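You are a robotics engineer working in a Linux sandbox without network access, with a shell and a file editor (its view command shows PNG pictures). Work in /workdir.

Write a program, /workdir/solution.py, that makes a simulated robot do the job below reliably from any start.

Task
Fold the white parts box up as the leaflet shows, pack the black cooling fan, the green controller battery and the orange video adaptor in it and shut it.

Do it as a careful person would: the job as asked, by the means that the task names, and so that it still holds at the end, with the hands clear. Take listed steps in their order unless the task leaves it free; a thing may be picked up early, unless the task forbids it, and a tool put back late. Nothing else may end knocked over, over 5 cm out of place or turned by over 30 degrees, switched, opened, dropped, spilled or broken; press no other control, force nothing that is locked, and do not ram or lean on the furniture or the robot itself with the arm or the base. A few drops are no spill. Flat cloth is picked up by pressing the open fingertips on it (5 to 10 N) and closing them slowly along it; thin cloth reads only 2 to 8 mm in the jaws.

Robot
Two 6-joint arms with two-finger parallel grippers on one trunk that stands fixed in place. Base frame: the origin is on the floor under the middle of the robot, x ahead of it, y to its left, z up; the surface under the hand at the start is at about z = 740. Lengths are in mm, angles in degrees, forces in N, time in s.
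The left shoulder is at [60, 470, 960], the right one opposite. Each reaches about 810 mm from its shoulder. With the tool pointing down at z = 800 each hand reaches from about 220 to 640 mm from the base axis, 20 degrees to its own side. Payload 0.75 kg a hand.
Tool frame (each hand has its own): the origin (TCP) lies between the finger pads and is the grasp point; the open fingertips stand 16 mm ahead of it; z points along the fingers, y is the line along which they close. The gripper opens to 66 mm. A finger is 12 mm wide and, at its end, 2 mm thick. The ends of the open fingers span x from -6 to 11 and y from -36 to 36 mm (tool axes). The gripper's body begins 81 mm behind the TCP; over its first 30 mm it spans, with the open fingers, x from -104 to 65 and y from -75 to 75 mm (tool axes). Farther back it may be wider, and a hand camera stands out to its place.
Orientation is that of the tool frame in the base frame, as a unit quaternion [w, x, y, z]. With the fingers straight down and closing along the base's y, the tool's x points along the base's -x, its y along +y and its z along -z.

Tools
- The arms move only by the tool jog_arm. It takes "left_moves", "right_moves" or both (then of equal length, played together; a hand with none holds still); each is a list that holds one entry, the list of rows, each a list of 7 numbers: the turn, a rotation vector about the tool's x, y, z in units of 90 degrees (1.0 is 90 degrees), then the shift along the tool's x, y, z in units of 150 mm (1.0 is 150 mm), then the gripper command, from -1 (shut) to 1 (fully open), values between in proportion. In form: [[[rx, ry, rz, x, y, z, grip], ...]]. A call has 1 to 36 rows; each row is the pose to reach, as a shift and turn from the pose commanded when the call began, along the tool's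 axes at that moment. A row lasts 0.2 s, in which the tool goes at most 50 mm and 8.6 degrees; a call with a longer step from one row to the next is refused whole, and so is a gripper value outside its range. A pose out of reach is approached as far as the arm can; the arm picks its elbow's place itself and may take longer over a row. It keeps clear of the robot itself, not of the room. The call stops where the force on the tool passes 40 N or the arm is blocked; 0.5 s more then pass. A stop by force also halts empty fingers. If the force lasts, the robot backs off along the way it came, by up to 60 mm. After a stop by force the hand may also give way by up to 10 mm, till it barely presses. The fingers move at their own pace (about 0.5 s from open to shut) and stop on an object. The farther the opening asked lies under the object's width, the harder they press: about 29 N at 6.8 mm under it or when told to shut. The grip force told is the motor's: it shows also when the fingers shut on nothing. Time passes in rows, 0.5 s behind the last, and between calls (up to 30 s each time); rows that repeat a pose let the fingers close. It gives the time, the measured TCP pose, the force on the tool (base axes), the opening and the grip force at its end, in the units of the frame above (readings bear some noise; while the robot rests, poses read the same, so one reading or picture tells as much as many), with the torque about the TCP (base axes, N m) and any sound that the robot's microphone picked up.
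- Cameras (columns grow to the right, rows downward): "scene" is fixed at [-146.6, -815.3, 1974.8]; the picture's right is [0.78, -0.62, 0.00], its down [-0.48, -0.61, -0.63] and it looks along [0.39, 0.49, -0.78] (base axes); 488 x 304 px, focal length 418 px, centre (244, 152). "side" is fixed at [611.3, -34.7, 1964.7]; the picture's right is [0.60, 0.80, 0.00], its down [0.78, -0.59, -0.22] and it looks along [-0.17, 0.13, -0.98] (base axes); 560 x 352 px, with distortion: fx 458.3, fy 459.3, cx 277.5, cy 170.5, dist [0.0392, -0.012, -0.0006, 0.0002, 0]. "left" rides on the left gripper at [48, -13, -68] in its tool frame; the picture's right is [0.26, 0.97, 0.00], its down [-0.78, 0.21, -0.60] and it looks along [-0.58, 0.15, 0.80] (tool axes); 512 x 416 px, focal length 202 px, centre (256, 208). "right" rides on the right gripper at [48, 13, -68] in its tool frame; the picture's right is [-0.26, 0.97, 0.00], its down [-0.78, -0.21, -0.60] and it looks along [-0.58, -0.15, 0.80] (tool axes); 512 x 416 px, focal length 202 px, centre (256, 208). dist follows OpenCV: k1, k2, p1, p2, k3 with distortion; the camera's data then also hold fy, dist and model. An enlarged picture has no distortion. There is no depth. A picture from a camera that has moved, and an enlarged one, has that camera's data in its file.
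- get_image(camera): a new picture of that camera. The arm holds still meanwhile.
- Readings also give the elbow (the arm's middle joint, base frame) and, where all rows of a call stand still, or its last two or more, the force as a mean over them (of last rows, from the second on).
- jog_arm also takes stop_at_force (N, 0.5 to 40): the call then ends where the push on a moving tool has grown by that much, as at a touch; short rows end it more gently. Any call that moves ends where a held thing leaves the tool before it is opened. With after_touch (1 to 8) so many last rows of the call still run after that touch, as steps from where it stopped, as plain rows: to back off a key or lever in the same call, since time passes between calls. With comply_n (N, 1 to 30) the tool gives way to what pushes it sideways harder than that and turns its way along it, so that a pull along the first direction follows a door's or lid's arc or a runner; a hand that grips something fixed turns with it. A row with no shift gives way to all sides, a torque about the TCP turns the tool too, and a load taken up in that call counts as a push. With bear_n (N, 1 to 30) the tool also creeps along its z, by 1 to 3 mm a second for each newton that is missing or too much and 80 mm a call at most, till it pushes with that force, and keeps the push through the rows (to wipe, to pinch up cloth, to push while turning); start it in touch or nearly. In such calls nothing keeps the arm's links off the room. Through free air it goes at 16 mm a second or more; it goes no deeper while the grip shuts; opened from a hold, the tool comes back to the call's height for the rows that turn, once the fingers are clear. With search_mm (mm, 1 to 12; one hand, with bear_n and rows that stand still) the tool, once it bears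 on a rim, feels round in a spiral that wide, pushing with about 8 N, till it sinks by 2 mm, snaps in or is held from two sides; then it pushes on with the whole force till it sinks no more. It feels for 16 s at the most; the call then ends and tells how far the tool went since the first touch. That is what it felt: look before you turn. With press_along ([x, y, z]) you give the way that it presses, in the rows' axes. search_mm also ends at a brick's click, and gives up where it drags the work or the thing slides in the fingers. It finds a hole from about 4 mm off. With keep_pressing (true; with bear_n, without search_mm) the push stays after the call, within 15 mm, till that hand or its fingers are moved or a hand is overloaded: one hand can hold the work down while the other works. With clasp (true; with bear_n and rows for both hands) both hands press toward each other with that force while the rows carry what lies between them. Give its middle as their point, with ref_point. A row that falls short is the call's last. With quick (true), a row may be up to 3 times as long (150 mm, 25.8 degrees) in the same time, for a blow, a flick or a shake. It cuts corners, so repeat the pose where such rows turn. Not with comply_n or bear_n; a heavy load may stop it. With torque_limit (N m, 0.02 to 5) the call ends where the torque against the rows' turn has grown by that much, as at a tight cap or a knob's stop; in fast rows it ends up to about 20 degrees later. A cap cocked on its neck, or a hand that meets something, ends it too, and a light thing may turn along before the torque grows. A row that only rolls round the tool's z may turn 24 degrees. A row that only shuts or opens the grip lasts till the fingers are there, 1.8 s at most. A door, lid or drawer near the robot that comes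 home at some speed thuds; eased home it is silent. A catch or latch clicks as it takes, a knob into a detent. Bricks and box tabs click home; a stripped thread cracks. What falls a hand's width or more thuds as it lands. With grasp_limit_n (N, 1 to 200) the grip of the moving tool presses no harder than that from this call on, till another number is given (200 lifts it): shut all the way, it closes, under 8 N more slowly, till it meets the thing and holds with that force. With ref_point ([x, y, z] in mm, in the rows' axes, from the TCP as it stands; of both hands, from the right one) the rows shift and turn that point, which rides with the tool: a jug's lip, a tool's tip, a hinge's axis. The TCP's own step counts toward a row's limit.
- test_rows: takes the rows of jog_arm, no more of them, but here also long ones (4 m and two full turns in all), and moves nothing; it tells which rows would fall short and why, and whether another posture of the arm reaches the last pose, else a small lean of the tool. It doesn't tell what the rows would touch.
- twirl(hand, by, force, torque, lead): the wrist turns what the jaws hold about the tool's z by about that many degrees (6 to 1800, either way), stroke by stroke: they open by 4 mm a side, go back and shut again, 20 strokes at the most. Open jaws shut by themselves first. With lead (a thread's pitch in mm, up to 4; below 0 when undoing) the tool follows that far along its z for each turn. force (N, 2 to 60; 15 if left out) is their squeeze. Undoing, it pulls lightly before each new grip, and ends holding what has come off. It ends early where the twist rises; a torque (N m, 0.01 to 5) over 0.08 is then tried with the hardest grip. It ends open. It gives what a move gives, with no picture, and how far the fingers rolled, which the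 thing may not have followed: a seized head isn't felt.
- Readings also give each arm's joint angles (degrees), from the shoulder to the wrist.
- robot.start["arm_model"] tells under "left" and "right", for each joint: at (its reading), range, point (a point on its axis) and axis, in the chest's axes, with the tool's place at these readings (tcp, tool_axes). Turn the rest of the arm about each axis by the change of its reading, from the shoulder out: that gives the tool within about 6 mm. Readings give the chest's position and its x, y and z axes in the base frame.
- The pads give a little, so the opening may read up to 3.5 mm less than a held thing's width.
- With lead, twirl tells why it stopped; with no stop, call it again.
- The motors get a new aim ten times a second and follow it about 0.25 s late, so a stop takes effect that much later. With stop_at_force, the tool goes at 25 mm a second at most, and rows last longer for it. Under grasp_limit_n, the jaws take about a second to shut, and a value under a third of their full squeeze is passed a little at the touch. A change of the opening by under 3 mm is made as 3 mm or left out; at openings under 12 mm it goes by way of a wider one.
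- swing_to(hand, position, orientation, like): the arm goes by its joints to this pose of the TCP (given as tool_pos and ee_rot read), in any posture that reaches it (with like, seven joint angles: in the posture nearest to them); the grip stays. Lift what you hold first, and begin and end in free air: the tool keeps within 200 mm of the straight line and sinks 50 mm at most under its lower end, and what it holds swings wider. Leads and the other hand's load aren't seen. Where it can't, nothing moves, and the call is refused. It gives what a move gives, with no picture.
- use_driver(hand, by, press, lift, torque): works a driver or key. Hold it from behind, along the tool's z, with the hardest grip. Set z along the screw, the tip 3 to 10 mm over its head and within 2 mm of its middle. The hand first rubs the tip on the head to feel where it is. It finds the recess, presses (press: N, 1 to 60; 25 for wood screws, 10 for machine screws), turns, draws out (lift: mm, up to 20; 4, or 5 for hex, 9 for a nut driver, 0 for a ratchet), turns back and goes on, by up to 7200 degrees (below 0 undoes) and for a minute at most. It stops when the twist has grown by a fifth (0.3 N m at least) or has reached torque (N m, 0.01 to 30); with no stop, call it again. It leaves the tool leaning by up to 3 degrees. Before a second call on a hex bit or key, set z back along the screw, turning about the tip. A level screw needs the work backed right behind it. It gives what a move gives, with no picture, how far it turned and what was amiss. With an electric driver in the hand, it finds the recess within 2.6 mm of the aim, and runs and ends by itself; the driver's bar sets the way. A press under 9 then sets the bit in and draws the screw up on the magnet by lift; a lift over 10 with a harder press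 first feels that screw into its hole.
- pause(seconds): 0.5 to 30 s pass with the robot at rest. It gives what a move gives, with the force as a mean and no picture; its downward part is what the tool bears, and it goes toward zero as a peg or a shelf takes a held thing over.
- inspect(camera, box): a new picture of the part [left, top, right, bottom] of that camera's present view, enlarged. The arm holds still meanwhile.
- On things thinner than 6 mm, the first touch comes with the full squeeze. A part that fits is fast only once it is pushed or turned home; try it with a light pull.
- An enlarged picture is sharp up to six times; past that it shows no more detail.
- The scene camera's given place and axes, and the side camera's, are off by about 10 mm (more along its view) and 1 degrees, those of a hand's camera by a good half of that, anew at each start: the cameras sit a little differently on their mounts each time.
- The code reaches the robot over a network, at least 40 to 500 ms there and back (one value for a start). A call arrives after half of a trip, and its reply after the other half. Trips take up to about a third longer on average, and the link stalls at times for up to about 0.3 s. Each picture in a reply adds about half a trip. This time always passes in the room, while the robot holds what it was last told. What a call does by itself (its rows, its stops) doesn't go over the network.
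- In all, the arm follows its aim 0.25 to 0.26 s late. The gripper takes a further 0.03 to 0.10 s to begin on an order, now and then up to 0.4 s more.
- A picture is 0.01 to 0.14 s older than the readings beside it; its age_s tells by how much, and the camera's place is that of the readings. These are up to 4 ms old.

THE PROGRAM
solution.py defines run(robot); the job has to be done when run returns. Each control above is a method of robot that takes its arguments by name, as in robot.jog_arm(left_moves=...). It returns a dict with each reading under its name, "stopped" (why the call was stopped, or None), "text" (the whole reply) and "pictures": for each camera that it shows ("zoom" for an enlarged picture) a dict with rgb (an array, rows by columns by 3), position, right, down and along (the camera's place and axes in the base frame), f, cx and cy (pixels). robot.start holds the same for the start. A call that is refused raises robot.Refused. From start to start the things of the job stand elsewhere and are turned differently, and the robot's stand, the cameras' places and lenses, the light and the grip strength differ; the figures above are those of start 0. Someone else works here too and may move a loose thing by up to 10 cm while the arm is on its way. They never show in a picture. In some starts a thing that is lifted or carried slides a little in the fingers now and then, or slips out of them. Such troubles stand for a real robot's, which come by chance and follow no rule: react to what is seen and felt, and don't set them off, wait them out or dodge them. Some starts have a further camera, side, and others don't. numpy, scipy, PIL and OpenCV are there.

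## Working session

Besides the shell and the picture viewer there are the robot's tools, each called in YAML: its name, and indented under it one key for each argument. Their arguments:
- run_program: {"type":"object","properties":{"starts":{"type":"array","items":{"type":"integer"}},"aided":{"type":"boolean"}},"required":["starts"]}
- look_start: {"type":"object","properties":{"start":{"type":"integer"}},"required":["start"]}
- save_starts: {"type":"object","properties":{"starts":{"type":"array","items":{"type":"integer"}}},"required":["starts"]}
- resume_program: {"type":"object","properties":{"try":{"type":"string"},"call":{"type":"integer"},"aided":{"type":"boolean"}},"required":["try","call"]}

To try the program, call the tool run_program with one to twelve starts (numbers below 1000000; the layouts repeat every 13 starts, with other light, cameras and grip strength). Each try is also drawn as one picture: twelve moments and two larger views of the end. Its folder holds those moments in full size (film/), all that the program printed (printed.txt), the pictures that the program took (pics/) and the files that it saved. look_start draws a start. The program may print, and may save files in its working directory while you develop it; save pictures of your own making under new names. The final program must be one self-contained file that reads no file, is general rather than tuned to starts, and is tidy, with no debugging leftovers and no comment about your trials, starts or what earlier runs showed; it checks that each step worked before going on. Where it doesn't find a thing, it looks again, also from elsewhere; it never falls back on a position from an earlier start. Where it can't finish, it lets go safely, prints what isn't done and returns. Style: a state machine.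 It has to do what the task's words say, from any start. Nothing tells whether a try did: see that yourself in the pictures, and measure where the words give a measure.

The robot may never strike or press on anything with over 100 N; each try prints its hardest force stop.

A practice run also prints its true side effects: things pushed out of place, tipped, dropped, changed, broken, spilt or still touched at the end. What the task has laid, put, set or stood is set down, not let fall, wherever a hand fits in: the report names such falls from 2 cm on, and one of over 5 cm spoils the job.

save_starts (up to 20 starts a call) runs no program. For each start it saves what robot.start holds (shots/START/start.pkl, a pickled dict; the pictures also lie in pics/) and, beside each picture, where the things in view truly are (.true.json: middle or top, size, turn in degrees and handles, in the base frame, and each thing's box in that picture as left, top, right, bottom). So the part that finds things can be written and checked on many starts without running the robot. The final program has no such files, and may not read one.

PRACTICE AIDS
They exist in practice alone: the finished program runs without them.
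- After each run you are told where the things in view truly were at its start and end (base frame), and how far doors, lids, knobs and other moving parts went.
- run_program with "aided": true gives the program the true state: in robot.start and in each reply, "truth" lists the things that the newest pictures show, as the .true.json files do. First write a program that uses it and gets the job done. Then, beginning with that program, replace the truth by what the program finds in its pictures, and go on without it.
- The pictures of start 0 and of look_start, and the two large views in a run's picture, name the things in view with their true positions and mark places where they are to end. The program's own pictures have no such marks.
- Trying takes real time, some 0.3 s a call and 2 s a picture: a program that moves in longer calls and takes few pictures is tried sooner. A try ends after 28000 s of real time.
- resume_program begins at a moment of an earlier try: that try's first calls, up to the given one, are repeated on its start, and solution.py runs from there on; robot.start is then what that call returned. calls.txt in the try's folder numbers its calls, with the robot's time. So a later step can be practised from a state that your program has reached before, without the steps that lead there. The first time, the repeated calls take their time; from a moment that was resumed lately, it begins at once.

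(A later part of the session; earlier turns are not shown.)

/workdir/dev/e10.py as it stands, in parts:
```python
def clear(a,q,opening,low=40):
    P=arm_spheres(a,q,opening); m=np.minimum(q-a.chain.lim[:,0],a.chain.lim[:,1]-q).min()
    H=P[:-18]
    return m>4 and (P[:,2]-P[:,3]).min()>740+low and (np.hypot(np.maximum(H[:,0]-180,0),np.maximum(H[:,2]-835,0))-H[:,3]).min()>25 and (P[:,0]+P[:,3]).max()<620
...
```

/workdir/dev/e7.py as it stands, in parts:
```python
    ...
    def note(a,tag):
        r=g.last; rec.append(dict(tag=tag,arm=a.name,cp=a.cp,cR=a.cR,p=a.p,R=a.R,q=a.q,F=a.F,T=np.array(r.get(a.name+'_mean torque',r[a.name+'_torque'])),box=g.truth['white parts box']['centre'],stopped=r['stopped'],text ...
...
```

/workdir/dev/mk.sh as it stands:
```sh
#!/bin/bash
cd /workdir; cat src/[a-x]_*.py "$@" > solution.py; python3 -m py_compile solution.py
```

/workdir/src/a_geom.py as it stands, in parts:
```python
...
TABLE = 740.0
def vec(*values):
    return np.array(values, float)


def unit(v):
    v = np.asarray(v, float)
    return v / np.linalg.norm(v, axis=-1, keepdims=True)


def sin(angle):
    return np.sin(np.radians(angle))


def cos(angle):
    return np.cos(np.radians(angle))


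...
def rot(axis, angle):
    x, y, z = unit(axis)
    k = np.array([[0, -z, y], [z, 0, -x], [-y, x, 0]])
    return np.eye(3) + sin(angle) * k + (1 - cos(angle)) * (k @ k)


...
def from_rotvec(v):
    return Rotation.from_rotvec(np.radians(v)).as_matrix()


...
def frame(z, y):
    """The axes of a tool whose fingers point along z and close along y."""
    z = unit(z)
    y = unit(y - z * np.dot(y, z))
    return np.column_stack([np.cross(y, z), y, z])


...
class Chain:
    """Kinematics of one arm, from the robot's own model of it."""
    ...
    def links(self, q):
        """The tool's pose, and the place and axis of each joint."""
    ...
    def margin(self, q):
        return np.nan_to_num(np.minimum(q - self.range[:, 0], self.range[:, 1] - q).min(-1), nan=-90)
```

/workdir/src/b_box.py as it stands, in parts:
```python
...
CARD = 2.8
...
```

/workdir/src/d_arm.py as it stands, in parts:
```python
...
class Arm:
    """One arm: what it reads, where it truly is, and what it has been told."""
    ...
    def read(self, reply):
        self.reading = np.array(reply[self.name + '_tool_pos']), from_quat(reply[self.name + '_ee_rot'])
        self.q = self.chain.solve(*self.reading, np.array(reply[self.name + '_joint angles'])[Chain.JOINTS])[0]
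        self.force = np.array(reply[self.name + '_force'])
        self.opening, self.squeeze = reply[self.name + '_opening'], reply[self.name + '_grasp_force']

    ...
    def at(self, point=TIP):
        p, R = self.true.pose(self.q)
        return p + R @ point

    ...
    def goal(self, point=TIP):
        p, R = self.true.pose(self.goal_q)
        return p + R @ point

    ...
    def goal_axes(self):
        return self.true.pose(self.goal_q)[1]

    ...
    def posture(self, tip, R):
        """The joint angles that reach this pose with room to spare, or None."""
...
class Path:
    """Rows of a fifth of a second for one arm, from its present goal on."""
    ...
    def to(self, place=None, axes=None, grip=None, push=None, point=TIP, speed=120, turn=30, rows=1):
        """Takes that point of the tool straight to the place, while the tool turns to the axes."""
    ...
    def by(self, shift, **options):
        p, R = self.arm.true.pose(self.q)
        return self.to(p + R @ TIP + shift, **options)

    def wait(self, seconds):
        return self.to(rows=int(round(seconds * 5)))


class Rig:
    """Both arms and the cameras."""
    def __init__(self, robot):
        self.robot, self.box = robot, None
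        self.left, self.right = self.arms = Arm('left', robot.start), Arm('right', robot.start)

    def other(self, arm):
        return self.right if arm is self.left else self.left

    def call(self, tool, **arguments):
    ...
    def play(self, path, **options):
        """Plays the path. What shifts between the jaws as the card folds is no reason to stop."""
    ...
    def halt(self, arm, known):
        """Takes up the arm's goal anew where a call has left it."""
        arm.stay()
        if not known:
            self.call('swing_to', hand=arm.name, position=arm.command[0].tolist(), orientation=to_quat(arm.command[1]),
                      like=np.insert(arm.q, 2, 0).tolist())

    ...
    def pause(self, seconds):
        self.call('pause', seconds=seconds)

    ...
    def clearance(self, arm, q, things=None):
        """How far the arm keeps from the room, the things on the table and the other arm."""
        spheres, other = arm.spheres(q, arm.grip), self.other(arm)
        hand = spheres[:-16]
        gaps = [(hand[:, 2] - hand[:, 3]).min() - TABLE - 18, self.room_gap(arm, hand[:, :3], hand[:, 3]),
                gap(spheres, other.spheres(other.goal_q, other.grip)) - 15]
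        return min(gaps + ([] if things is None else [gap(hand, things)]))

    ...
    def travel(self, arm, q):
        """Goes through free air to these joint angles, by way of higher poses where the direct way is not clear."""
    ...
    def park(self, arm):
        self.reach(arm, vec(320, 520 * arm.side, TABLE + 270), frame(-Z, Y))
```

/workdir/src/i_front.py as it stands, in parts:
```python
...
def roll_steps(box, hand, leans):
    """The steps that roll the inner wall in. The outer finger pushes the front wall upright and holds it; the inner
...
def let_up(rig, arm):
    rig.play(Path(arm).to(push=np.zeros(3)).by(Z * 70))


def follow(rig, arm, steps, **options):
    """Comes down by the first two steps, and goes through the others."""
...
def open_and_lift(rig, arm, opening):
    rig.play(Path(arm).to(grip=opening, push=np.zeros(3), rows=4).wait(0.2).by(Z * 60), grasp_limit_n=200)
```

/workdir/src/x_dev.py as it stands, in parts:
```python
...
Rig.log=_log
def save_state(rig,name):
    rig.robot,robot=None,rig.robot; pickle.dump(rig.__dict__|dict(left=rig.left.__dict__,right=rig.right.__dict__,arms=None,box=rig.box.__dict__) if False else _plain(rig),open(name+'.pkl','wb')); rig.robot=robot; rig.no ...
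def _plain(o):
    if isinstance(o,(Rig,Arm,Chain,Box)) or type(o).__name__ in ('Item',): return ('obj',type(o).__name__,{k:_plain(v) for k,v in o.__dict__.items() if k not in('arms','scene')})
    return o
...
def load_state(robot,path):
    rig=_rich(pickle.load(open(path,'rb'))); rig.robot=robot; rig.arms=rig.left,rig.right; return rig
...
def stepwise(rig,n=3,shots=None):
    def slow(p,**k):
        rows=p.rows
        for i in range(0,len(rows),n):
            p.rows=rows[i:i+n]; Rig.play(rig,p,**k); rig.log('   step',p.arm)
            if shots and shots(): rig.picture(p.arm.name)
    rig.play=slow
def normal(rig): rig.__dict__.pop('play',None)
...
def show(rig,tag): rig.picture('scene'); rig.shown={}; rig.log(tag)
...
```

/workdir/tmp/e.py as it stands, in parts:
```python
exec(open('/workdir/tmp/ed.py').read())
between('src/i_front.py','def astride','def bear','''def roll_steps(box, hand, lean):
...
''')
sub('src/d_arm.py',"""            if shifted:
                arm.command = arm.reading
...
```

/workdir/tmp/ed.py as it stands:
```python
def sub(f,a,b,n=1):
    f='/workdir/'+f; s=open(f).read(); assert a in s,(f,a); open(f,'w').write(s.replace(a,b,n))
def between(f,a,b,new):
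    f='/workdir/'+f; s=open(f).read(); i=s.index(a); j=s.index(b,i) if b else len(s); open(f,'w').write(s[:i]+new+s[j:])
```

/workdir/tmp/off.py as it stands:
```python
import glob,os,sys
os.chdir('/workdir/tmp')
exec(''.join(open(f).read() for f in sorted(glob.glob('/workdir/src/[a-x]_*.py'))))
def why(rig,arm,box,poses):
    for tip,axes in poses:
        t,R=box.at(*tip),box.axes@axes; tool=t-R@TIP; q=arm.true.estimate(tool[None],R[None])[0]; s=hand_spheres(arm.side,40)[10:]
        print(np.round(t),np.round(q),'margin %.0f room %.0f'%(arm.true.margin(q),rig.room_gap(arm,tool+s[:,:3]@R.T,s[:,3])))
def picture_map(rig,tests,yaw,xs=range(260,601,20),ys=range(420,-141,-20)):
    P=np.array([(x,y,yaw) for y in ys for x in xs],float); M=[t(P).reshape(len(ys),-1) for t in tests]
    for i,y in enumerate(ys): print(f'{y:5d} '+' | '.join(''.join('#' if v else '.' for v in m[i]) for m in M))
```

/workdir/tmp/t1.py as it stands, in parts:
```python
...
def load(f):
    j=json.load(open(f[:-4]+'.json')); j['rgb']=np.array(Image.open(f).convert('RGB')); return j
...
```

```bash
cd /workdir; python3 - <<'E'
exec(open('tmp/ed.py').read())
between('src/x_dev.py','def save_state','def _plain','''def save_state(rig,name):
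    rig.robot,robot=None,rig.robot; pickle.dump(_plain(rig),open(name+'.pkl','wb')); rig.robot=robot; rig.note('saved',name,'after call',rig.calls)
''')
sub('src/x_dev.py',"not in('arms','scene')","not in('arms','scene','play')")
E
cat > dev/g1.py <<'E'
@guarded
def run(robot):
    rig=Rig(robot); rng=np.random.default_rng(int(abs(robot.start['left_tool_pos'][0]*10))); data=[]
    for arm in reversed(rig.arms): rig.park(arm)
    aim=Arm.aim; trace=[]
    def spy(arm,q,push):
        c=aim(arm,q,push); trace.append((q.copy(),c.copy())); return c
    Arm.aim=spy
    def rec(arm,tag): data.append(dict(arm=arm.name,tag=tag,trace=list(trace),q=arm.q.copy(),heading=arm.heading.copy(),force=arm.force.copy(),e=arm.at()-arm.goal())); trace.clear()
    for arm in rig.arms:
        n=0
        while n<13:
            tip=vec(rng.uniform(280,560),arm.side*rng.uniform(-50,380),TABLE+rng.uniform(110,150)); t=rng.uniform(0,55); a=rng.uniform(0,360)
            R=frame(vec(sin(t)*cos(a),sin(t)*sin(a),-cos(t)),rot(Z,rng.uniform(0,360))@X); q=arm.posture(tip,R)
            if q is None or q[4]<18 or arm.true.margin(q)<10 or rig.clearance(arm,q)<40: continue
            try:
                rig.travel(arm,q); rec(arm,'travel'); n+=1
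                rig.play(Path(arm).by(-Z*35,speed=80)); rec(arm,'down')
                for k in range(4):
                    rig.play(Path(arm).by(unit(rng.normal(size=3))*rng.choice([3,8,20]),axes=arm.goal_axes@from_rotvec(rng.normal(size=3)*rng.choice([0,0,5])),rows=2)); rec(arm,'small')
                rig.pause(1); rec(arm,'pause')
            except Failed as e: print(e); trace.clear()
        rig.park(arm); trace.clear()
    pickle.dump((data,robot.start['arm_model'],robot.start['chest position']),open('soft.pkl','wb'))
E
dev/mk.sh dev/g1.py
```

```text
(no output)
```

run_program:
  starts: [1,9,16]
  aided: true

```text
start 1: the program ran to its end; ended at 319 s after 188 calls; force stops 0; side effects: none; picture: runs/053_start1/film.png
truly, at the start (base frame, mm): white parts box middle [445.0, 85.0, 741.0], turned 8.0 degrees; black cooling fan middle [330.0, -191.0, 748.0], turned -58.0 degrees; white parts box inside top [445.0, 86.0, 743.0], turned 8.0 degrees; green controller battery middle [455.0, -177.0, 748.0], turned 96.0 degrees; orange video adaptor middle [597.0, -122.0, 748.0], turned -104.0 degrees; white parts box left side middle [337.0, 69.0, 741.0], turned to 0.0 degrees (shut 90.0, open 0.0); white parts box left back ear middle [323.0, 167.0, 741.0], turned to 0.0 degrees (shut 90.0, open 0.0); white parts box left front ear middle [351.0, -32.0, 741.0], turned to -0.0 degrees (shut 90.0, open 0.0); white parts box back wall middle [431.0, 183.0, 741.0], turned to -0.0 degrees (shut 90.0, open 0.0); white parts box front wall middle [459.0, -14.0, 741.0], turned to -0.0 degrees (shut 90.0, open 0.0); white parts box wall top middle [463.0, -39.0, 741.0], turned to -0.0 degrees (shut 90.0, open 0.0); white parts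 box left lid wing middle [319.0, 265.0, 741.0], turned to 0.0 degrees (shut 90.0, open 0.0); white parts box inner wall middle [466.0, -65.0, 741.0], turned to 0.0 degrees (shut 90.0, open 0.0); white parts box lid middle [418.0, 276.0, 741.0], turned to 0.0 degrees (shut 90.0, open 0.0); white parts box right side middle [553.0, 100.0, 741.0], turned to 0.0 degrees (shut 90.0, open 0.0); white parts box right back ear middle [539.0, 198.0, 741.0], turned to 0.0 degrees (shut 90.0, open 0.0)
truly, at the end (base frame, mm): white parts box middle [445.0, 85.0, 741.0], turned 8.0 degrees; black cooling fan middle [330.0, -191.0, 748.0], turned -58.0 degrees; white parts box inside top [445.0, 86.0, 743.0], turned 8.0 degrees; green controller battery middle [455.0, -177.0, 748.0], turned 96.0 degrees; orange video adaptor middle [597.0, -122.0, 748.0], turned -104.0 degrees; white parts box lid flap middle [405.0, 365.0, 741.0], turned to 0.0 degrees (shut 90.0, open 0.0); red test plug middle [445.0, -362.0, 745.0], turned 90.0 degrees; green test plug middle [415.0, -338.0, 745.0], turned 90.0 degrees; yellow test plug middle [475.0, -354.0, 745.0], turned 90.0 degrees; white parts box left lid wing middle [319.0, 265.0, 741.0], turned to 0.0 degrees (shut 90.0, open 0.0); white parts box lid middle [418.0, 276.0, 741.0], turned to 0.0 degrees (shut 90.0, open 0.0); white parts box right lid wing middle [515.0, 293.0, 741.0], turned to 0.0 degrees (shut 90.0, open 0.0)
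truly, parts that move: white parts box left side turns from 90 (shut) to 0 (open) degrees: 0 at the start, 0 to 0 on the way, 0 at the end; white parts box left back ear turns from 90 (shut) to 0 (open) degrees: 0 at the start, 0 to 0 on the way, 0 at the end; white parts box left front ear turns from 90 (shut) to 0 (open) degrees: -0 at the start, -0 to -0 on the way, -0 at the end; white parts box back wall turns from 90 (shut) to 0 (open) degrees: -0 at the start, -0 to -0 on the way, -0 at the end; white parts box front wall turns from 90 (shut) to 0 (open) degrees: -0 at the start, -0 to -0 on the way, -0 at the end; white parts box wall top turns from 90 (shut) to 0 (open) degrees: -0 at the start, -0 to -0 on the way, -0 at the end; white parts box left lid wing turns from 90 (shut) to 0 (open) degrees: 0 at the start, 0 to 0 on the way, 0 at the end; white parts box inner wall turns from 90 (shut) to 0 (open) degrees: 0 at the start, 0 to 0 on the way, 0 at the end

start 9: the program ran to its end; ended at 282 s after 182 calls; force stops 0; side effects: none; picture: runs/053_start9/film.png
truly, at the start (base frame, mm): white parts box middle [515.0, 177.0, 741.0], turned 166.0 degrees; black cooling fan middle [688.0, -180.0, 748.0], turned -96.0 degrees; white parts box inside top [515.0, 175.0, 743.0], turned 166.0 degrees; green controller battery middle [473.0, -189.0, 748.0], turned 159.0 degrees; orange video adaptor middle [593.0, -197.0, 748.0], turned 52.0 degrees; white parts box right back ear middle [386.0, 107.0, 741.0], turned to 0.0 degrees (shut 90.0, open 0.0); white parts box right side middle [409.0, 203.0, 741.0], turned to 0.0 degrees (shut 90.0, open 0.0); white parts box right lid wing middle [372.0, 10.0, 741.0], turned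 to 0.0 degrees (shut 90.0, open 0.0); white parts box back wall middle [492.0, 81.0, 741.0], turned to -0.0 degrees (shut 90.0, open 0.0); white parts box lid middle [469.0, -11.0, 741.0], turned to 0.0 degrees (shut 90.0, open 0.0); white parts box right front ear middle [434.0, 302.0, 741.0], turned to -0.0 degrees (shut 90.0, open 0.0); white parts box lid flap middle [448.0, -98.0, 741.0], turned to 0.0 degrees (shut 90.0, open 0.0); white parts box front wall middle [539.0, 274.0, 741.0], turned to -0.0 degrees (shut 90.0, open 0.0); white parts box left back ear middle [598.0, 55.0, 741.0], turned to 0.0 degrees (shut 90.0, open 0.0); white parts box wall top middle [545.0, 299.0, 741.0], turned to -0.0 degrees (shut 90.0, open 0.0); white parts box left lid wing middle [565.0, -37.0, 741.0], turned to 0.0 degrees (shut 90.0, open 0.0)
truly, at the end (base frame, mm): white parts box middle [515.0, 177.0, 741.0], turned 166.0 degrees; black cooling fan middle [688.0, -180.0, 748.0], turned -96.0 degrees; white parts box inside top [515.0, 175.0, 743.0], turned 166.0 degrees; green controller battery middle [473.0, -189.0, 748.0], turned 159.0 degrees; orange video adaptor middle [593.0, -197.0, 748.0], turned 52.0 degrees; green test plug middle [465.0, -388.0, 745.0], turned 90.0 degrees; red test plug middle [495.0, -412.0, 745.0], turned 90.0 degrees; yellow test plug middle [525.0, -404.0, 745.0], turned 90.0 degrees; white parts box right front ear middle [434.0, 302.0, 741.0], turned to -0.0 degrees (shut 90.0, open 0.0); white test plug middle [555.0, -396.0, 745.0], turned 90.0 degrees; black test plug middle [585.0, -388.0, 745.0], turned 90.0 degrees; white parts box inner wall middle [551.0, 323.0, 741.0], turned to 0.0 degrees (shut 90.0, open 0.0);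 blue test plug middle [615.0, -412.0, 745.0], turned 90.0 degrees; white parts box wall top middle [545.0, 299.0, 741.0], turned to -0.0 degrees (shut 90.0, open 0.0); white parts box front wall middle [539.0, 274.0, 741.0], turned to -0.0 degrees (shut 90.0, open 0.0); white parts box right side middle [409.0, 203.0, 741.0], turned to 0.0 degrees (shut 90.0, open 0.0)
truly, parts that move: white parts box right back ear turns from 90 (shut) to 0 (open) degrees: 0 at the start, 0 to 0 on the way, 0 at the end; white parts box right side turns from 90 (shut) to 0 (open) degrees: 0 at the start, 0 to 0 on the way, 0 at the end; white parts box right lid wing turns from 90 (shut) to 0 (open) degrees: 0 at the start, 0 to 0 on the way, 0 at the end; white parts box back wall turns from 90 (shut) to 0 (open) degrees: -0 at the start, -0 to -0 on the way, -0 at the end; white parts box lid turns from 90 (shut) to 0 (open) degrees: 0 at the start, 0 to 0 on the way, 0 at the end; white parts box right front ear turns from 90 (shut) to 0 (open) degrees: -0 at the start, -0 to -0 on the way, -0 at the end; white parts box lid flap turns from 90 (shut) to 0 (open) degrees: 0 at the start, 0 to 0 on the way, 0 at the end; white parts box front wall turns from 90 (shut) to 0 (open) degrees: -0 at the start, -0 to -0 on the way, -0 at the end
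the right arm cannot reach [552. -96. 822.] [24.5 80.9  1.5 38.9 98.2 89. ] 6.083194965954249

start 16: the program ran to its end; ended at 334 s after 179 calls; force stops 0; side effects: none; picture: runs/053_start16/film.png
truly, at the start (base frame, mm): white parts box middle [308.0, 171.0, 741.0], turned -13.0 degrees; black cooling fan middle [280.0, -77.0, 748.0], turned -96.0 degrees; white parts box inside top [309.0, 173.0, 743.0], turned -13.0 degrees; green controller battery middle [512.0, -174.0, 748.0], turned -41.0 degrees; orange video adaptor middle [547.0, 8.0, 748.0], turned 144.0 degrees; white parts box back wall middle [331.0, 268.0, 741.0], turned to -0.0 degrees (shut 90.0, open 0.0); white parts box right back ear middle [437.0, 243.0, 741.0], turned to 0.0 degrees (shut 90.0, open 0.0); white parts box right side middle [415.0, 147.0, 741.0], turned to 0.0 degrees (shut 90.0, open 0.0); white parts box inner wall middle [274.0, 25.0, 741.0], turned to 0.0 degrees (shut 90.0, open 0.0); white parts box right front ear middle [392.0, 48.0, 741.0], turned to -0.0 degrees (shut 90.0, open 0.0); white parts box wall top middle [280.0, 49.0, 741.0], turned to -0.0 degrees (shut 90.0, open 0.0); white parts box lid middle [352.0, 360.0, 741.0], turned to 0.0 degrees (shut 90.0, open 0.0); white parts box right lid wing middle [449.0, 340.0, 741.0], turned to 0.0 degrees (shut 90.0, open 0.0); white parts box left back ear middle [225.0, 292.0, 741.0], turned to 0.0 degrees (shut 90.0, open 0.0); white parts box front wall middle [286.0, 75.0, 741.0], turned to -0.0 degrees (shut 90.0, open 0.0); white parts box left side middle [202.0, 196.0, 741.0], turned to 0.0 degrees (shut 90.0, open 0.0)
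truly, at the end (base frame, mm): white parts box middle [308.0, 171.0, 741.0], turned -13.0 degrees; black cooling fan middle [280.0, -77.0, 748.0], turned -96.0 degrees; white parts box inside top [309.0, 173.0, 743.0], turned -13.0 degrees; green controller battery middle [512.0, -174.0, 748.0], turned -41.0 degrees; orange video adaptor middle [547.0, 8.0, 748.0], turned 144.0 degrees; white parts box lid flap middle [372.0, 447.0, 741.0], turned to 0.0 degrees (shut 90.0, open 0.0); white parts box left lid wing middle [256.0, 385.0, 741.0], turned to 0.0 degrees (shut 90.0, open 0.0); white parts box lid middle [352.0, 360.0, 741.0], turned to 0.0 degrees (shut 90.0, open 0.0); red test plug middle [445.0, -362.0, 745.0], turned 90.0 degrees; green test plug middle [415.0, -338.0, 745.0], turned 90.0 degrees; white parts box right lid wing middle [449.0, 340.0, 741.0], turned to 0.0 degrees (shut 90.0, open 0.0); white parts box left back ear middle [225.0, 292.0, 741.0], turned to 0.0 degrees (shut 90.0, open 0.0); white parts box back wall middle [331.0, 268.0, 741.0], turned to -0.0 degrees (shut 90.0, open 0.0); black test plug middle [535.0, -338.0, 745.0], turned 90.0 degrees; blue test plug middle [565.0, -362.0, 745.0], turned 90.0 degrees; white parts box right back ear middle [437.0, 243.0, 741.0], turned to 0.0 degrees (shut 90.0, open 0.0)
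truly, parts that move: white parts box back wall turns from 90 (shut) to 0 (open) degrees: -0 at the start, -0 to -0 on the way, -0 at the end; white parts box right back ear turns from 90 (shut) to 0 (open) degrees: 0 at the start, 0 to 0 on the way, 0 at the end; white parts box right side turns from 90 (shut) to 0 (open) degrees: 0 at the start, 0 to 0 on the way, 0 at the end; white parts box inner wall turns from 90 (shut) to 0 (open) degrees: 0 at the start, 0 to 0 on the way, 0 at the end; white parts box right front ear turns from 90 (shut) to 0 (open) degrees: -0 at the start, -0 to -0 on the way, -0 at the end; white parts box wall top turns from 90 (shut) to 0 (open) degrees: -0 at the start, -0 to -0 on the way, -0 at the end; white parts box lid turns from 90 (shut) to 0 (open) degrees: 0 at the start, 0 to 0 on the way, 0 at the end; white parts box right lid wing turns from 90 (shut) to 0 (open) degrees: 0 at the start, 0 to 0 on the way, 0 at the end
the left arm cannot reach [556. 151. 854.] [ 27.9  69.9   9.4  13.6 103.8 144.7] 2.248134973160404
the left arm cannot reach [305.   5. 833.] [ 74.1  69.6  24.  -32.7 114.4  17.7] 9.122921791077351
```

```bash
cd /workdir; cat > tmp/soft.py <<'E'
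exec(open('/workdir/tmp/off.py').read())
np.set_printoptions(precision=2)
import matplotlib; matplotlib.use('Agg')
E
python3 -c "import matplotlib" ; cat > tmp/soft.py <<'E'
exec(open('/workdir/tmp/off.py').read())
np.set_printoptions(precision=2)
D=[]
for s in (1,9,16):
    data,model,chest=pickle.load(open(f'/workdir/runs/053_start{s}/soft.pkl','rb'))
    ch={n:Chain(model[n],np.array(chest)) for n in('left','right')}
    for d in data:
        if not d['trace']: continue
        d['s']=s; d['chain']=ch[d['arm']]; d['goal'],d['cmd']=d['trace'][-1]; D.append(d)
if __name__=='__main__':
  for s in(1,9,16):
    for a in('left','right'):
      for tag in('travel','down','small'):
        S=[d for d in D if d['s']==s and d['arm']==a and d['tag']==tag]
        e=np.array([d['e'] for d in S]); dq=np.array([d['q']-d['goal'] for d in S])
        print(s,a,tag,len(S),'e',e.mean(0),e.std(0),'dq',dq.mean(0),dq.std(0))
E
python3 tmp/soft.py
```

```text
1 left travel 13 e [ 1.81 -3.19  8.32] [0.6  0.87 1.91] dq [ 0.05 -0.77 -0.5   0.16  0.07  0.04] [0.1  0.19 0.34 0.36 0.25 0.27]
1 left down 13 e [ 1.97 -3.46  8.28] [0.52 0.77 2.16] dq [ 0.07 -0.77 -0.44  0.15  0.18 -0.06] [0.18 0.18 0.37 0.49 0.28 0.41]
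1 left small 52 e [ 2.38 -3.28  7.95] [0.79 0.8  1.81] dq [ 0.01 -0.73 -0.49  0.1   0.14 -0.05] [0.13 0.17 0.32 0.33 0.28 0.24]
1 right travel 13 e [2.38 1.84 7.66] [1.15 0.78 1.9 ] dq [-0.02 -0.51 -0.63 -0.01  0.27  0.06] [0.1  0.22 0.39 0.26 0.3  0.35]
1 right down 13 e [2.71 2.26 8.3 ] [0.86 0.87 1.76] dq [-0.01 -0.6  -0.62 -0.02  0.29  0.01] [0.12 0.2  0.43 0.31 0.29 0.39]
1 right small 52 e [3.45 1.89 7.82] [0.73 1.01 1.87] dq [-0.06 -0.54 -0.61 -0.1   0.22  0.06] [0.12 0.18 0.36 0.46 0.26 0.52]
9 left travel 13 e [ 2.36 -2.58  7.11] [0.75 1.14 2.36] dq [-0.09 -0.56 -0.61  0.4   0.22 -0.24] [0.13 0.24 0.28 0.36 0.26 0.26]
9 left down 13 e [ 2.11 -3.    6.35] [0.99 1.11 2.06] dq [-0.03 -0.66 -0.32  0.39 -0.07 -0.14] [0.13 0.14 0.31 0.36 0.24 0.27]
9 left small 52 e [ 2.3  -2.52  6.88] [0.83 0.89 2.14] dq [-0.07 -0.7  -0.32  0.41 -0.   -0.2 ] [0.11 0.19 0.33 0.41 0.26 0.4 ]
9 right travel 13 e [1.29 2.86 6.62] [1.1  0.92 1.57] dq [ 0.04 -0.52 -0.43  0.44  0.09 -0.16] [0.17 0.2  0.26 0.42 0.23 0.29]
9 right down 13 e [1.87 2.89 6.44] [0.73 1.28 1.96] dq [-0.01 -0.46 -0.51  0.47  0.15 -0.12] [0.18 0.23 0.34 0.38 0.3  0.33]
9 right small 48 e [1.77 3.11 6.03] [1.   0.93 1.81] dq [-0.01 -0.49 -0.43  0.48  0.07 -0.18] [0.11 0.23 0.42 0.41 0.29 0.27]
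16 left travel 13 e [ 1.71 -2.66  7.01] [1.43 0.86 1.38] dq [ 0.07 -0.66 -0.33  0.03 -0.03 -0.  ] [0.15 0.24 0.33 0.54 0.2  0.44]
16 left down 13 e [ 2.38 -3.1   6.79] [0.73 0.85 1.5 ] dq [ 0.09 -0.52 -0.53  0.26  0.14 -0.13] [0.13 0.24 0.22 0.52 0.22 0.3 ]
16 left small 46 e [ 2.98 -3.02  7.  ] [0.87 0.82 1.42] dq [ 0.04 -0.53 -0.56  0.11  0.13 -0.05] [0.13 0.15 0.31 0.59 0.22 0.43]
16 right travel 13 e [1.29 2.75 6.78] [0.98 0.82 1.85] dq [ 0.01 -0.67 -0.26  0.65  0.15 -0.25] [0.16 0.22 0.23 0.39 0.39 0.33]
16 right down 13 e [1.55 2.42 6.61] [0.79 0.76 1.58] dq [ 0.01 -0.75 -0.07  0.53  0.1  -0.16] [0.16 0.18 0.2  0.59 0.39 0.6 ]
16 right small 52 e [1.78 3.05 6.94] [0.86 0.68 2.06] dq [ 0.05 -0.64 -0.32  0.58  0.25 -0.24] [0.14 0.27 0.5  0.58 0.37 0.66]Traceback (most recent call last):
  File "<string>", line 1, in <module>
    import matplotlib
ModuleNotFoundError: No module named 'matplotlib'
```

```bash
cd /workdir; cat > tmp/soft2.py <<'E'
__name__='x'; exec(open('/workdir/tmp/soft.py').read())
def feats(ch,q):
    p,R,joints,axes=ch.links(q)
    lev=lambda pt: np.cross(axes,pt-joints)[:,2]/1000*9.81
    return np.c_[lev(joints[2])*(np.arange(6)<2), lev(joints[4])*(np.arange(6)<4), lev(p-110*R[:,2]), lev(p-110*R[:,2]+100*R[:,0])-lev(p-110*R[:,2])]
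prev={}
for d in D:
    d['f']=feats(d['chain'],d['goal']); d['prev']=prev.get((d['s'],d['arm'])); prev[d['s'],d['arm']]=d['q']
    c=np.array([t[1] for t in d['trace']]); d['dir']=np.sign(d['q']-d['prev'])*(np.abs(d['q']-d['prev'])>0.3) if d['prev'] is not None else np.zeros(6)
    if len(c)>2: d['dir']*= (np.sign(c[-1]-c[-2])==d['dir'])
for j in range(6):
    S=[d for d in D if d['dir'][j]!=0]
    y=np.array([d['cmd'][j]-d['q'][j] for d in S]); F=np.array([d['f'][j] for d in S]); s=np.array([d['dir'][j] for d in S])
    g=F[:,:3]@(0.69,0.58,0.8)
    A=np.c_[g,F[:,3],s,s*abs(g),np.ones(len(g))]; x=np.linalg.lstsq(A,y,rcond=None)[0]
    print(j,len(S),'g range',g.min().round(2),g.max().round(2),'x',x.round(3),'res',(y-A@x).std().round(3))
    A=np.c_[F,s,s*abs(g)]; x=np.linalg.lstsq(A,y,rcond=None)[0]; print('    full',x.round(3),(y-A@x).std().round(3))
    for st in(1,9,16):
      for a in('left','right'):
        m=np.array([d['s']==st and d['arm']==a for d in S]); A=np.c_[g,s,s*abs(g)*0][m][:,:2]; x=np.linalg.lstsq(A,y[m],rcond=None)[0]; print('       ',st,a,x.round(3),(y[m]-A@x).std().round(3),end='')
      print()
E
python3 tmp/soft2.py
```

```text
0 270 g range 0.0 0.0 x [ 0.  -0.   0.1  0.   0. ] res 0.14
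    full [0.  0.  0.  0.  0.1 0. ] 0.14
        1 left [0.   0.09] 0.149        1 right [0.   0.12] 0.11
        9 left [0.   0.11] 0.12        9 right [0.   0.07] 0.124
        16 left [0.   0.11] 0.138        16 right [0.   0.11] 0.151
1 392 g range -9.89 -2.25 x [0.16 0.02 0.28 0.07 0.77] res 0.226
    full [ 0.67 -0.3   0.1   0.04  0.35  0.06] 0.238
        1 left [0.04 0.78] 0.301        1 right [0.07 0.81] 0.249
        9 left [0.04 0.69] 0.249        9 right [0.08 0.82] 0.278
        16 left [0.06 0.74] 0.267        16 right [0.04 0.75] 0.286
2 419 g range -4.21 -1.98 x [-0.18 -0.02  0.53 -0.03 -0.55] res 0.361
    full [ 0.   -0.2   0.16 -0.03  0.39  0.01] 0.365
        1 left [-0.03  0.45] 0.32        1 right [-0.07  0.41] 0.355
        9 left [-0.   0.4] 0.328        9 right [-0.01  0.55] 0.387
        16 left [-0.05  0.42] 0.288        16 right [0.01 0.31] 0.41
3 318 g range -0.46 0.5 x [ 0.13 -0.    0.14  0.24 -0.28] res 0.538
    full [   0.   -571.01   -0.11    0.04    0.12    0.31] 0.518
        1 left [-0.07  0.22] 0.342        1 right [0.92 0.2 ] 0.45
        9 left [0.05 0.27] 0.39        9 right [0.67 0.09] 0.394
        16 left [0.05 0.2 ] 0.569        16 right [-1.35  0.11] 0.681
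4 383 g range -0.45 0.56 x [ 0.26  0.04  0.21  0.   -0.14] res 0.3
    full [ 0.    0.    0.04  0.01  0.23 -0.  ] 0.304
        1 left [-0.3   0.27] 0.273        1 right [0.39 0.23] 0.266
        9 left [0.29 0.17] 0.274        9 right [0.3  0.27] 0.269
        16 left [0.07 0.24] 0.24        16 right [-0.27  0.23] 0.389
5 379 g range -0.0 0.0 x [  -3.84   -0.19    0.19 -245.05    0.11] res 0.448
    full [   0.     -0.    -13.28   -0.2     0.19 -239.1 ] 0.449
        1 left [1301.96    0.16] 0.295        1 right [211.4    0.15] 0.485
        9 left [-573.29    0.23] 0.363        9 right [-130.17    0.18] 0.303
        16 left [-495.98    0.24] 0.414        16 right [2601.55    0.1 ] 0.585
```

```bash
cd /workdir; python3 - <<'E'
exec(open('tmp/ed.py').read())
sub('src/d_arm.py',"""Arm('right', robot.start)

""","""Arm('right', robot.start)
        for arm in self.arms:
            self.halt(arm, known=False)

""")
sub('dev/g1.py','n<13','n<16')
E
dev/mk.sh dev/g1.py
```

```text
(no output)
```

run_program:
  starts: [1,16]
  aided: true

```text
start 1: the program ran to its end; ended at 399 s after 235 calls; force stops 0; side effects: none; picture: runs/054_start1/film.png
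truly, at the start (base frame, mm): white parts box middle [445.0, 85.0, 741.0], turned 8.0 degrees; black cooling fan middle [330.0, -191.0, 748.0], turned -58.0 degrees; white parts box inside top [445.0, 86.0, 743.0], turned 8.0 degrees; green controller battery middle [455.0, -177.0, 748.0], turned 96.0 degrees; orange video adaptor middle [597.0, -122.0, 748.0], turned -104.0 degrees; white parts box left side middle [337.0, 69.0, 741.0], turned to 0.0 degrees (shut 90.0, open 0.0); white parts box left back ear middle [323.0, 167.0, 741.0], turned to 0.0 degrees (shut 90.0, open 0.0); white parts box left front ear middle [351.0, -32.0, 741.0], turned to -0.0 degrees (shut 90.0, open 0.0); white parts box back wall middle [431.0, 183.0, 741.0], turned to -0.0 degrees (shut 90.0, open 0.0); white parts box front wall middle [459.0, -14.0, 741.0], turned to -0.0 degrees (shut 90.0, open 0.0); white parts box wall top middle [463.0, -39.0, 741.0], turned to -0.0 degrees (shut 90.0, open 0.0); white parts box left lid wing middle [319.0, 265.0, 741.0], turned to 0.0 degrees (shut 90.0, open 0.0); white parts box inner wall middle [466.0, -65.0, 741.0], turned to 0.0 degrees (shut 90.0, open 0.0); white parts box lid middle [418.0, 276.0, 741.0], turned to 0.0 degrees (shut 90.0, open 0.0); white parts box right side middle [553.0, 100.0, 741.0], turned to 0.0 degrees (shut 90.0, open 0.0); white parts box right back ear middle [539.0, 198.0, 741.0], turned to 0.0 degrees (shut 90.0, open 0.0)
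truly, at the end (base frame, mm): white parts box middle [445.0, 85.0, 741.0], turned 8.0 degrees; black cooling fan middle [330.0, -191.0, 748.0], turned -58.0 degrees; white parts box inside top [445.0, 86.0, 743.0], turned 8.0 degrees; green controller battery middle [455.0, -177.0, 748.0], turned 96.0 degrees; orange video adaptor middle [597.0, -122.0, 748.0], turned -104.0 degrees; white parts box lid flap middle [405.0, 365.0, 741.0], turned to 0.0 degrees (shut 90.0, open 0.0); red test plug middle [445.0, -362.0, 745.0], turned 90.0 degrees; green test plug middle [415.0, -338.0, 745.0], turned 90.0 degrees; yellow test plug middle [475.0, -354.0, 745.0], turned 90.0 degrees; white parts box left lid wing middle [319.0, 265.0, 741.0], turned to 0.0 degrees (shut 90.0, open 0.0); white parts box lid middle [418.0, 276.0, 741.0], turned to 0.0 degrees (shut 90.0, open 0.0); white parts box right lid wing middle [515.0, 293.0, 741.0], turned to 0.0 degrees (shut 90.0, open 0.0)
truly, parts that move: white parts box left side turns from 90 (shut) to 0 (open) degrees: 0 at the start, 0 to 0 on the way, 0 at the end; white parts box left back ear turns from 90 (shut) to 0 (open) degrees: 0 at the start, 0 to 0 on the way, 0 at the end; white parts box left front ear turns from 90 (shut) to 0 (open) degrees: -0 at the start, -0 to -0 on the way, -0 at the end; white parts box back wall turns from 90 (shut) to 0 (open) degrees: -0 at the start, -0 to -0 on the way, -0 at the end; white parts box front wall turns from 90 (shut) to 0 (open) degrees: -0 at the start, -0 to -0 on the way, -0 at the end; white parts box wall top turns from 90 (shut) to 0 (open) degrees: -0 at the start, -0 to -0 on the way, -0 at the end; white parts box left lid wing turns from 90 (shut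) to 0 (open) degrees: 0 at the start, 0 to 0 on the way, 0 at the end; white parts box inner wall turns from 90 (shut) to 0 (open) degrees: 0 at the start, 0 to 0 on the way, 0 at the end

start 16: the program ran to its end; ended at 421 s after 224 calls; force stops 0; side effects: none; picture: runs/054_start16/film.png
truly, at the start (base frame, mm): white parts box middle [308.0, 171.0, 741.0], turned -13.0 degrees; black cooling fan middle [280.0, -77.0, 748.0], turned -96.0 degrees; white parts box inside top [309.0, 173.0, 743.0], turned -13.0 degrees; green controller battery middle [512.0, -174.0, 748.0], turned -41.0 degrees; orange video adaptor middle [547.0, 8.0, 748.0], turned 144.0 degrees; white parts box back wall middle [331.0, 268.0, 741.0], turned to -0.0 degrees (shut 90.0, open 0.0); white parts box right back ear middle [437.0, 243.0, 741.0], turned to 0.0 degrees (shut 90.0, open 0.0); white parts box right side middle [415.0, 147.0, 741.0], turned to 0.0 degrees (shut 90.0, open 0.0); white parts box inner wall middle [274.0, 25.0, 741.0], turned to 0.0 degrees (shut 90.0, open 0.0); white parts box right front ear middle [392.0, 48.0, 741.0], turned to -0.0 degrees (shut 90.0, open 0.0); white parts box wall top middle [280.0, 49.0, 741.0], turned to -0.0 degrees (shut 90.0, open 0.0); white parts box lid middle [352.0, 360.0, 741.0], turned to 0.0 degrees (shut 90.0, open 0.0); white parts box right lid wing middle [449.0, 340.0, 741.0], turned to 0.0 degrees (shut 90.0, open 0.0); white parts box left back ear middle [225.0, 292.0, 741.0], turned to 0.0 degrees (shut 90.0, open 0.0); white parts box front wall middle [286.0, 75.0, 741.0], turned to -0.0 degrees (shut 90.0, open 0.0); white parts box left side middle [202.0, 196.0,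 741.0], turned to 0.0 degrees (shut 90.0, open 0.0)
truly, at the end (base frame, mm): white parts box middle [308.0, 171.0, 741.0], turned -13.0 degrees; black cooling fan middle [280.0, -77.0, 748.0], turned -96.0 degrees; white parts box inside top [309.0, 173.0, 743.0], turned -13.0 degrees; green controller battery middle [512.0, -174.0, 748.0], turned -41.0 degrees; orange video adaptor middle [547.0, 8.0, 748.0], turned 144.0 degrees; white parts box lid flap middle [372.0, 447.0, 741.0], turned to 0.0 degrees (shut 90.0, open 0.0); white parts box left lid wing middle [256.0, 385.0, 741.0], turned to 0.0 degrees (shut 90.0, open 0.0); white parts box lid middle [352.0, 360.0, 741.0], turned to 0.0 degrees (shut 90.0, open 0.0); green test plug middle [415.0, -338.0, 745.0], turned 90.0 degrees; white parts box right lid wing middle [449.0, 340.0, 741.0], turned to 0.0 degrees (shut 90.0, open 0.0); white parts box left back ear middle [225.0, 292.0, 741.0], turned to 0.0 degrees (shut 90.0, open 0.0); white parts box back wall middle [331.0, 268.0, 741.0], turned to -0.0 degrees (shut 90.0, open 0.0); black test plug middle [535.0, -338.0, 745.0], turned 90.0 degrees; blue test plug middle [565.0, -362.0, 745.0], turned 90.0 degrees; white parts box right back ear middle [437.0, 243.0, 741.0], turned to 0.0 degrees (shut 90.0, open 0.0); orange test plug middle [595.0, -354.0, 745.0], turned 90.0 degrees
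truly, parts that move: white parts box back wall turns from 90 (shut) to 0 (open) degrees: -0 at the start, -0 to -0 on the way, -0 at the end; white parts box right back ear turns from 90 (shut) to 0 (open) degrees: 0 at the start, 0 to 0 on the way, 0 at the end; white parts box right side turns from 90 (shut) to 0 (open) degrees: 0 at the start, 0 to 0 on the way, 0 at the end; white parts box inner wall turns from 90 (shut) to 0 (open) degrees: 0 at the start, 0 to 0 on the way, 0 at the end; white parts box right front ear turns from 90 (shut) to 0 (open) degrees: -0 at the start, -0 to -0 on the way, -0 at the end; white parts box wall top turns from 90 (shut) to 0 (open) degrees: -0 at the start, -0 to -0 on the way, -0 at the end; white parts box lid turns from 90 (shut) to 0 (open) degrees: 0 at the start, 0 to 0 on the way, 0 at the end; white parts box right lid wing turns from 90 (shut) to 0 (open) degrees: 0 at the start, 0 to 0 on the way, 0 at the end
the left arm cannot reach [556. 151. 854.] [ 27.9  69.9   9.4  13.6 103.8 144.7] 2.248134973160404
the left arm cannot reach [305.   5. 833.] [ 74.1  69.6  24.  -32.7 114.4  17.7] 9.122921791077351
```

```bash
cd /workdir; sed -i 's/053_/054_/; s/(1,9,16)/(1,16)/g' tmp/soft.py tmp/soft2.py; python3 tmp/soft.py; python3 tmp/soft2.py
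```

```text
1 left travel 16 e [-0.19  0.05  0.04] [0.68 0.67 0.83] dq [-0.02  0.03 -0.08  0.07  0.1  -0.05] [0.1  0.26 0.46 0.17 0.28 0.25]
1 left down 16 e [-0.39  0.44  0.04] [0.58 0.59 0.9 ] dq [-0.01 -0.08  0.18 -0.   -0.02 -0.03] [0.12 0.21 0.24 0.18 0.19 0.24]
1 left small 64 e [-0.08  0.43 -0.33] [0.74 0.78 0.65] dq [-0.05 -0.    0.07 -0.02 -0.02 -0.05] [0.12 0.16 0.25 0.2  0.22 0.24]
1 right travel 16 e [-0.29 -0.28 -0.45] [0.87 1.17 0.69] dq [-0.01  0.02  0.07  0.01  0.   -0.1 ] [0.14 0.19 0.27 0.14 0.15 0.28]
1 right down 16 e [-0.56  0.1  -0.35] [0.92 0.81 0.88] dq [ 0.04  0.01  0.08  0.04 -0.04  0.02] [0.15 0.18 0.21 0.12 0.19 0.19]
1 right small 64 e [-0.55 -0.26 -0.87] [0.7  0.82 0.71] dq [-0.    0.04  0.12  0.05 -0.07 -0.01] [0.12 0.18 0.28 0.18 0.25 0.22]
16 left travel 16 e [-0.59 -0.25 -0.44] [1.35 0.9  1.15] dq [ 0.06 -0.03  0.12  0.   -0.08 -0.08] [0.15 0.25 0.4  0.2  0.2  0.21]
16 left down 16 e [-0.81 -0.25 -0.63] [0.71 0.89 0.89] dq [ 0.06 -0.07  0.23  0.19 -0.2  -0.11] [0.12 0.18 0.33 0.29 0.23 0.3 ]
16 left small 58 e [-0.24 -0.04 -0.53] [0.8  0.74 0.6 ] dq [ 0.04  0.02  0.08 -0.06 -0.07  0.06] [0.11 0.13 0.23 0.31 0.23 0.29]
16 right travel 16 e [-0.24  0.19 -0.3 ] [0.68 0.9  0.88] dq [ 0.01  0.04 -0.    0.1  -0.02 -0.  ] [0.16 0.16 0.15 0.38 0.22 0.37]
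16 right down 16 e [-0.36 -0.48 -0.48] [0.9  0.62 0.76] dq [-0.01 -0.02  0.12 -0.13 -0.1   0.14] [0.13 0.12 0.26 0.34 0.31 0.42]
16 right small 64 e [-0.2  -0.08 -0.73] [0.73 0.62 0.66] dq [-0.    0.1   0.   -0.02 -0.02 -0.  ] [0.1  0.11 0.17 0.35 0.22 0.35]
0 224 g range 0.0 0.0 x [ 0.   -0.    0.1   0.    0.01] res 0.127
    full [0.  0.  0.  0.  0.1 0. ] 0.127
        1 left [0.   0.11] 0.124        1 right [0.  0.1] 0.129
        16 left [0.   0.11] 0.117        16 right [0.   0.09] 0.122
1 331 g range -9.89 -2.25 x [ 0.12  0.02  0.27  0.07 -0.11] res 0.167
    full [0.04 0.1  0.11 0.02 0.26 0.07] 0.168
        1 left [0.13 0.74] 0.221        1 right [0.14 0.84] 0.21
        16 left [0.13 0.78] 0.192        16 right [0.14 0.75] 0.167
2 349 g range -4.14 -1.69 x [ 0.13 -0.02  0.39  0.01  0.01] res 0.264
    full [ 0.    0.08  0.1  -0.02  0.39  0.01] 0.264
        1 left [0.13 0.38] 0.292        1 right [0.14 0.46] 0.277
        16 left [0.14 0.43] 0.269        16 right [0.11 0.37] 0.18
3 262 g range -0.46 0.41 x [ 0.69 -0.04  0.16  0.19 -0.  ] res 0.297
    full [ 0.   26.63  0.56 -0.04  0.16  0.2 ] 0.297
        1 left [0.57 0.17] 0.196        1 right [0.68 0.24] 0.16
        16 left [0.85 0.18] 0.355        16 right [0.74 0.19] 0.403
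4 331 g range -0.38 0.58 x [0.31 0.01 0.22 0.02 0.05] res 0.237
    full [0.   0.   0.33 0.01 0.21 0.04] 0.238
        1 left [0.41 0.24] 0.233        1 right [0.55 0.23] 0.243
        16 left [0.28 0.16] 0.223        16 right [0.43 0.23] 0.231
5 319 g range -0.0 0.0 x [-299.52   -0.12    0.18 -219.51    0.  ] res 0.289
    full [   0.      0.   -240.25   -0.12    0.18 -220.39] 0.289
        1 left [842.17   0.17] 0.251        1 right [-557.8     0.14] 0.226
        16 left [29.55  0.2 ] 0.303        16 right [-116.07    0.12] 0.357
```

```bash
cd /workdir; cat >> src/x_dev.py <<'E'
def sync(rig):
    for a in rig.arms: a.trim=np.zeros(6); rig.halt(a,False)
E
cat > dev/f8.py <<'E'
@guarded
def run(robot):
    rig=load_state(robot,'/workdir/runs/050_start1/ready.pkl'); L,R=rig.arms
    let_up(rig,L); sync(rig); rig.play(Path(L).to(rig.box.at(0,170,CARD)).to(push=-16*Z)); rig.log('L',L); save_state(rig,'ready')
    steps=roll_steps(rig.box,-1,(-12,-12))
    stepwise(rig,4); follow(rig,R,steps,grasp_limit_n=12); rig.play(Path(R).to(grip=0).wait(0.6)); save_state(rig,'pinched')
    stepwise(rig,1)
    rig.play(Path(R).to(push=-25*Z,rows=5))
    rig.note(rig.call('pause',seconds=1).keys())
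    normal(rig); open_and_lift(rig,R,55)
    rig.log('L',L); let_up(rig,L); rig.log('L',L); rig.locate(R); show(rig,'end'); save_state(rig,'rolled')
E
dev/mk.sh dev/f8.py
```

```text
(no output)
```

resume_program:
  try: "050_start1"
  call: 459
  aided: true

```text
start 1: the program ran to its end; ended at 962 s after 32 calls; force stops 0; side effects: none; picture: runs/055_start1/film.png
truly, at the start (base frame, mm): white parts box middle [445.0, 85.0, 741.0], turned 8.0 degrees; black cooling fan middle [330.0, -191.0, 748.0], turned -58.0 degrees; white parts box inside top [445.0, 86.0, 743.0], turned 8.0 degrees; green controller battery middle [455.0, -177.0, 748.0], turned 96.0 degrees; orange video adaptor middle [597.0, -122.0, 748.0], turned -104.0 degrees; white parts box left side middle [337.0, 69.0, 741.0], turned to 0.0 degrees (shut 90.0, open 0.0); white parts box left back ear middle [323.0, 167.0, 741.0], turned to 0.0 degrees (shut 90.0, open 0.0); white parts box left front ear middle [351.0, -32.0, 741.0], turned to -0.0 degrees (shut 90.0, open 0.0); white parts box back wall middle [431.0, 183.0, 741.0], turned to -0.0 degrees (shut 90.0, open 0.0); white parts box front wall middle [459.0, -14.0, 741.0], turned to -0.0 degrees (shut 90.0, open 0.0); white parts box wall top middle [463.0, -39.0, 741.0], turned to -0.0 degrees (shut 90.0, open 0.0); white parts box left lid wing middle [319.0, 265.0, 741.0], turned to 0.0 degrees (shut 90.0, open 0.0); white parts box inner wall middle [466.0, -65.0, 741.0], turned to 0.0 degrees (shut 90.0, open 0.0); white parts box lid middle [418.0, 276.0, 741.0], turned to 0.0 degrees (shut 90.0, open 0.0); white parts box right side middle [553.0, 100.0, 741.0], turned to 0.0 degrees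 (shut 90.0, open 0.0); white parts box right back ear middle [539.0, 198.0, 741.0], turned to 0.0 degrees (shut 90.0, open 0.0)
truly, at the end (base frame, mm): white parts box middle [353.0, 80.0, 742.0], turned 10.0 degrees; black cooling fan middle [330.0, -191.0, 748.0], turned -58.0 degrees; white parts box inside top [352.0, 82.0, 743.0], turned 10.0 degrees; green controller battery middle [455.0, -177.0, 748.0], turned 96.0 degrees; orange video adaptor middle [597.0, -122.0, 748.0], turned -104.0 degrees; white parts box inner wall middle [368.0, -8.0, 803.0], turned to 2.9 degrees (shut 90.0, open 0.0); white parts box wall top middle [370.0, -20.0, 781.0], turned to 63.6 degrees (shut 90.0, open 0.0); white parts box front wall middle [368.0, -9.0, 760.0], turned to 53.3 degrees (shut 90.0, open 0.0); white parts box right front ear middle [430.0, 13.0, 770.0], turned to 78.3 degrees (shut 90.0, open 0.0); white parts box lid middle [319.0, 271.0, 741.0], turned to 0.1 degrees (shut 90.0, open 0.0); white parts box left front ear middle [303.0, -9.0, 770.0], turned to 78.4 degrees (shut 90.0, open 0.0); white parts box back wall middle [336.0, 178.0, 742.0], turned to -0.1 degrees (shut 90.0, open 0.0); white parts box right back ear middle [406.0, 174.0, 769.0], turned to 66.7 degrees (shut 90.0, open 0.0); white parts box left back ear middle [273.0, 147.0, 769.0], turned to 75.4 degrees (shut 90.0, open 0.0); white parts box right lid wing middle [417.0, 290.0, 742.0], turned to 0.4 degrees (shut 90.0, open 0.0); white parts box right side middle [443.0, 96.0, 764.0], turned to 77.4 degrees (shut 90.0, open 0.0)
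truly, parts that move: white parts box left side turns from 90 (shut) to 0 (open) degrees: 0 at the start, 0 to 0 on the way, 0 at the end; white parts box left back ear turns from 90 (shut) to 0 (open) degrees: 0 at the start, 0 to 75.4 on the way, 75.4 at the end; white parts box left front ear turns from 90 (shut) to 0 (open) degrees: -0 at the start, -0 to 92.4 on the way, 78.4 at the end; white parts box back wall turns from 90 (shut) to 0 (open) degrees: -0 at the start, -1.5 to 1 on the way, -0.1 at the end; white parts box front wall turns from 90 (shut) to 0 (open) degrees: -0 at the start, -0 to 81.3 on the way, 53.3 at the end; white parts box wall top turns from 90 (shut) to 0 (open) degrees: -0 at the start, -0 to 96.9 on the way, 63.6 at the end; white parts box left lid wing turns from 90 (shut) to 0 (open) degrees: 0 at the start, 0 to 0.3 on the way, 0.3 at the end; white parts box inner wall turns from 90 (shut) to 0 (open) degrees: 0 at the start, 0 to 17 on the way, 2.9 at the end
```

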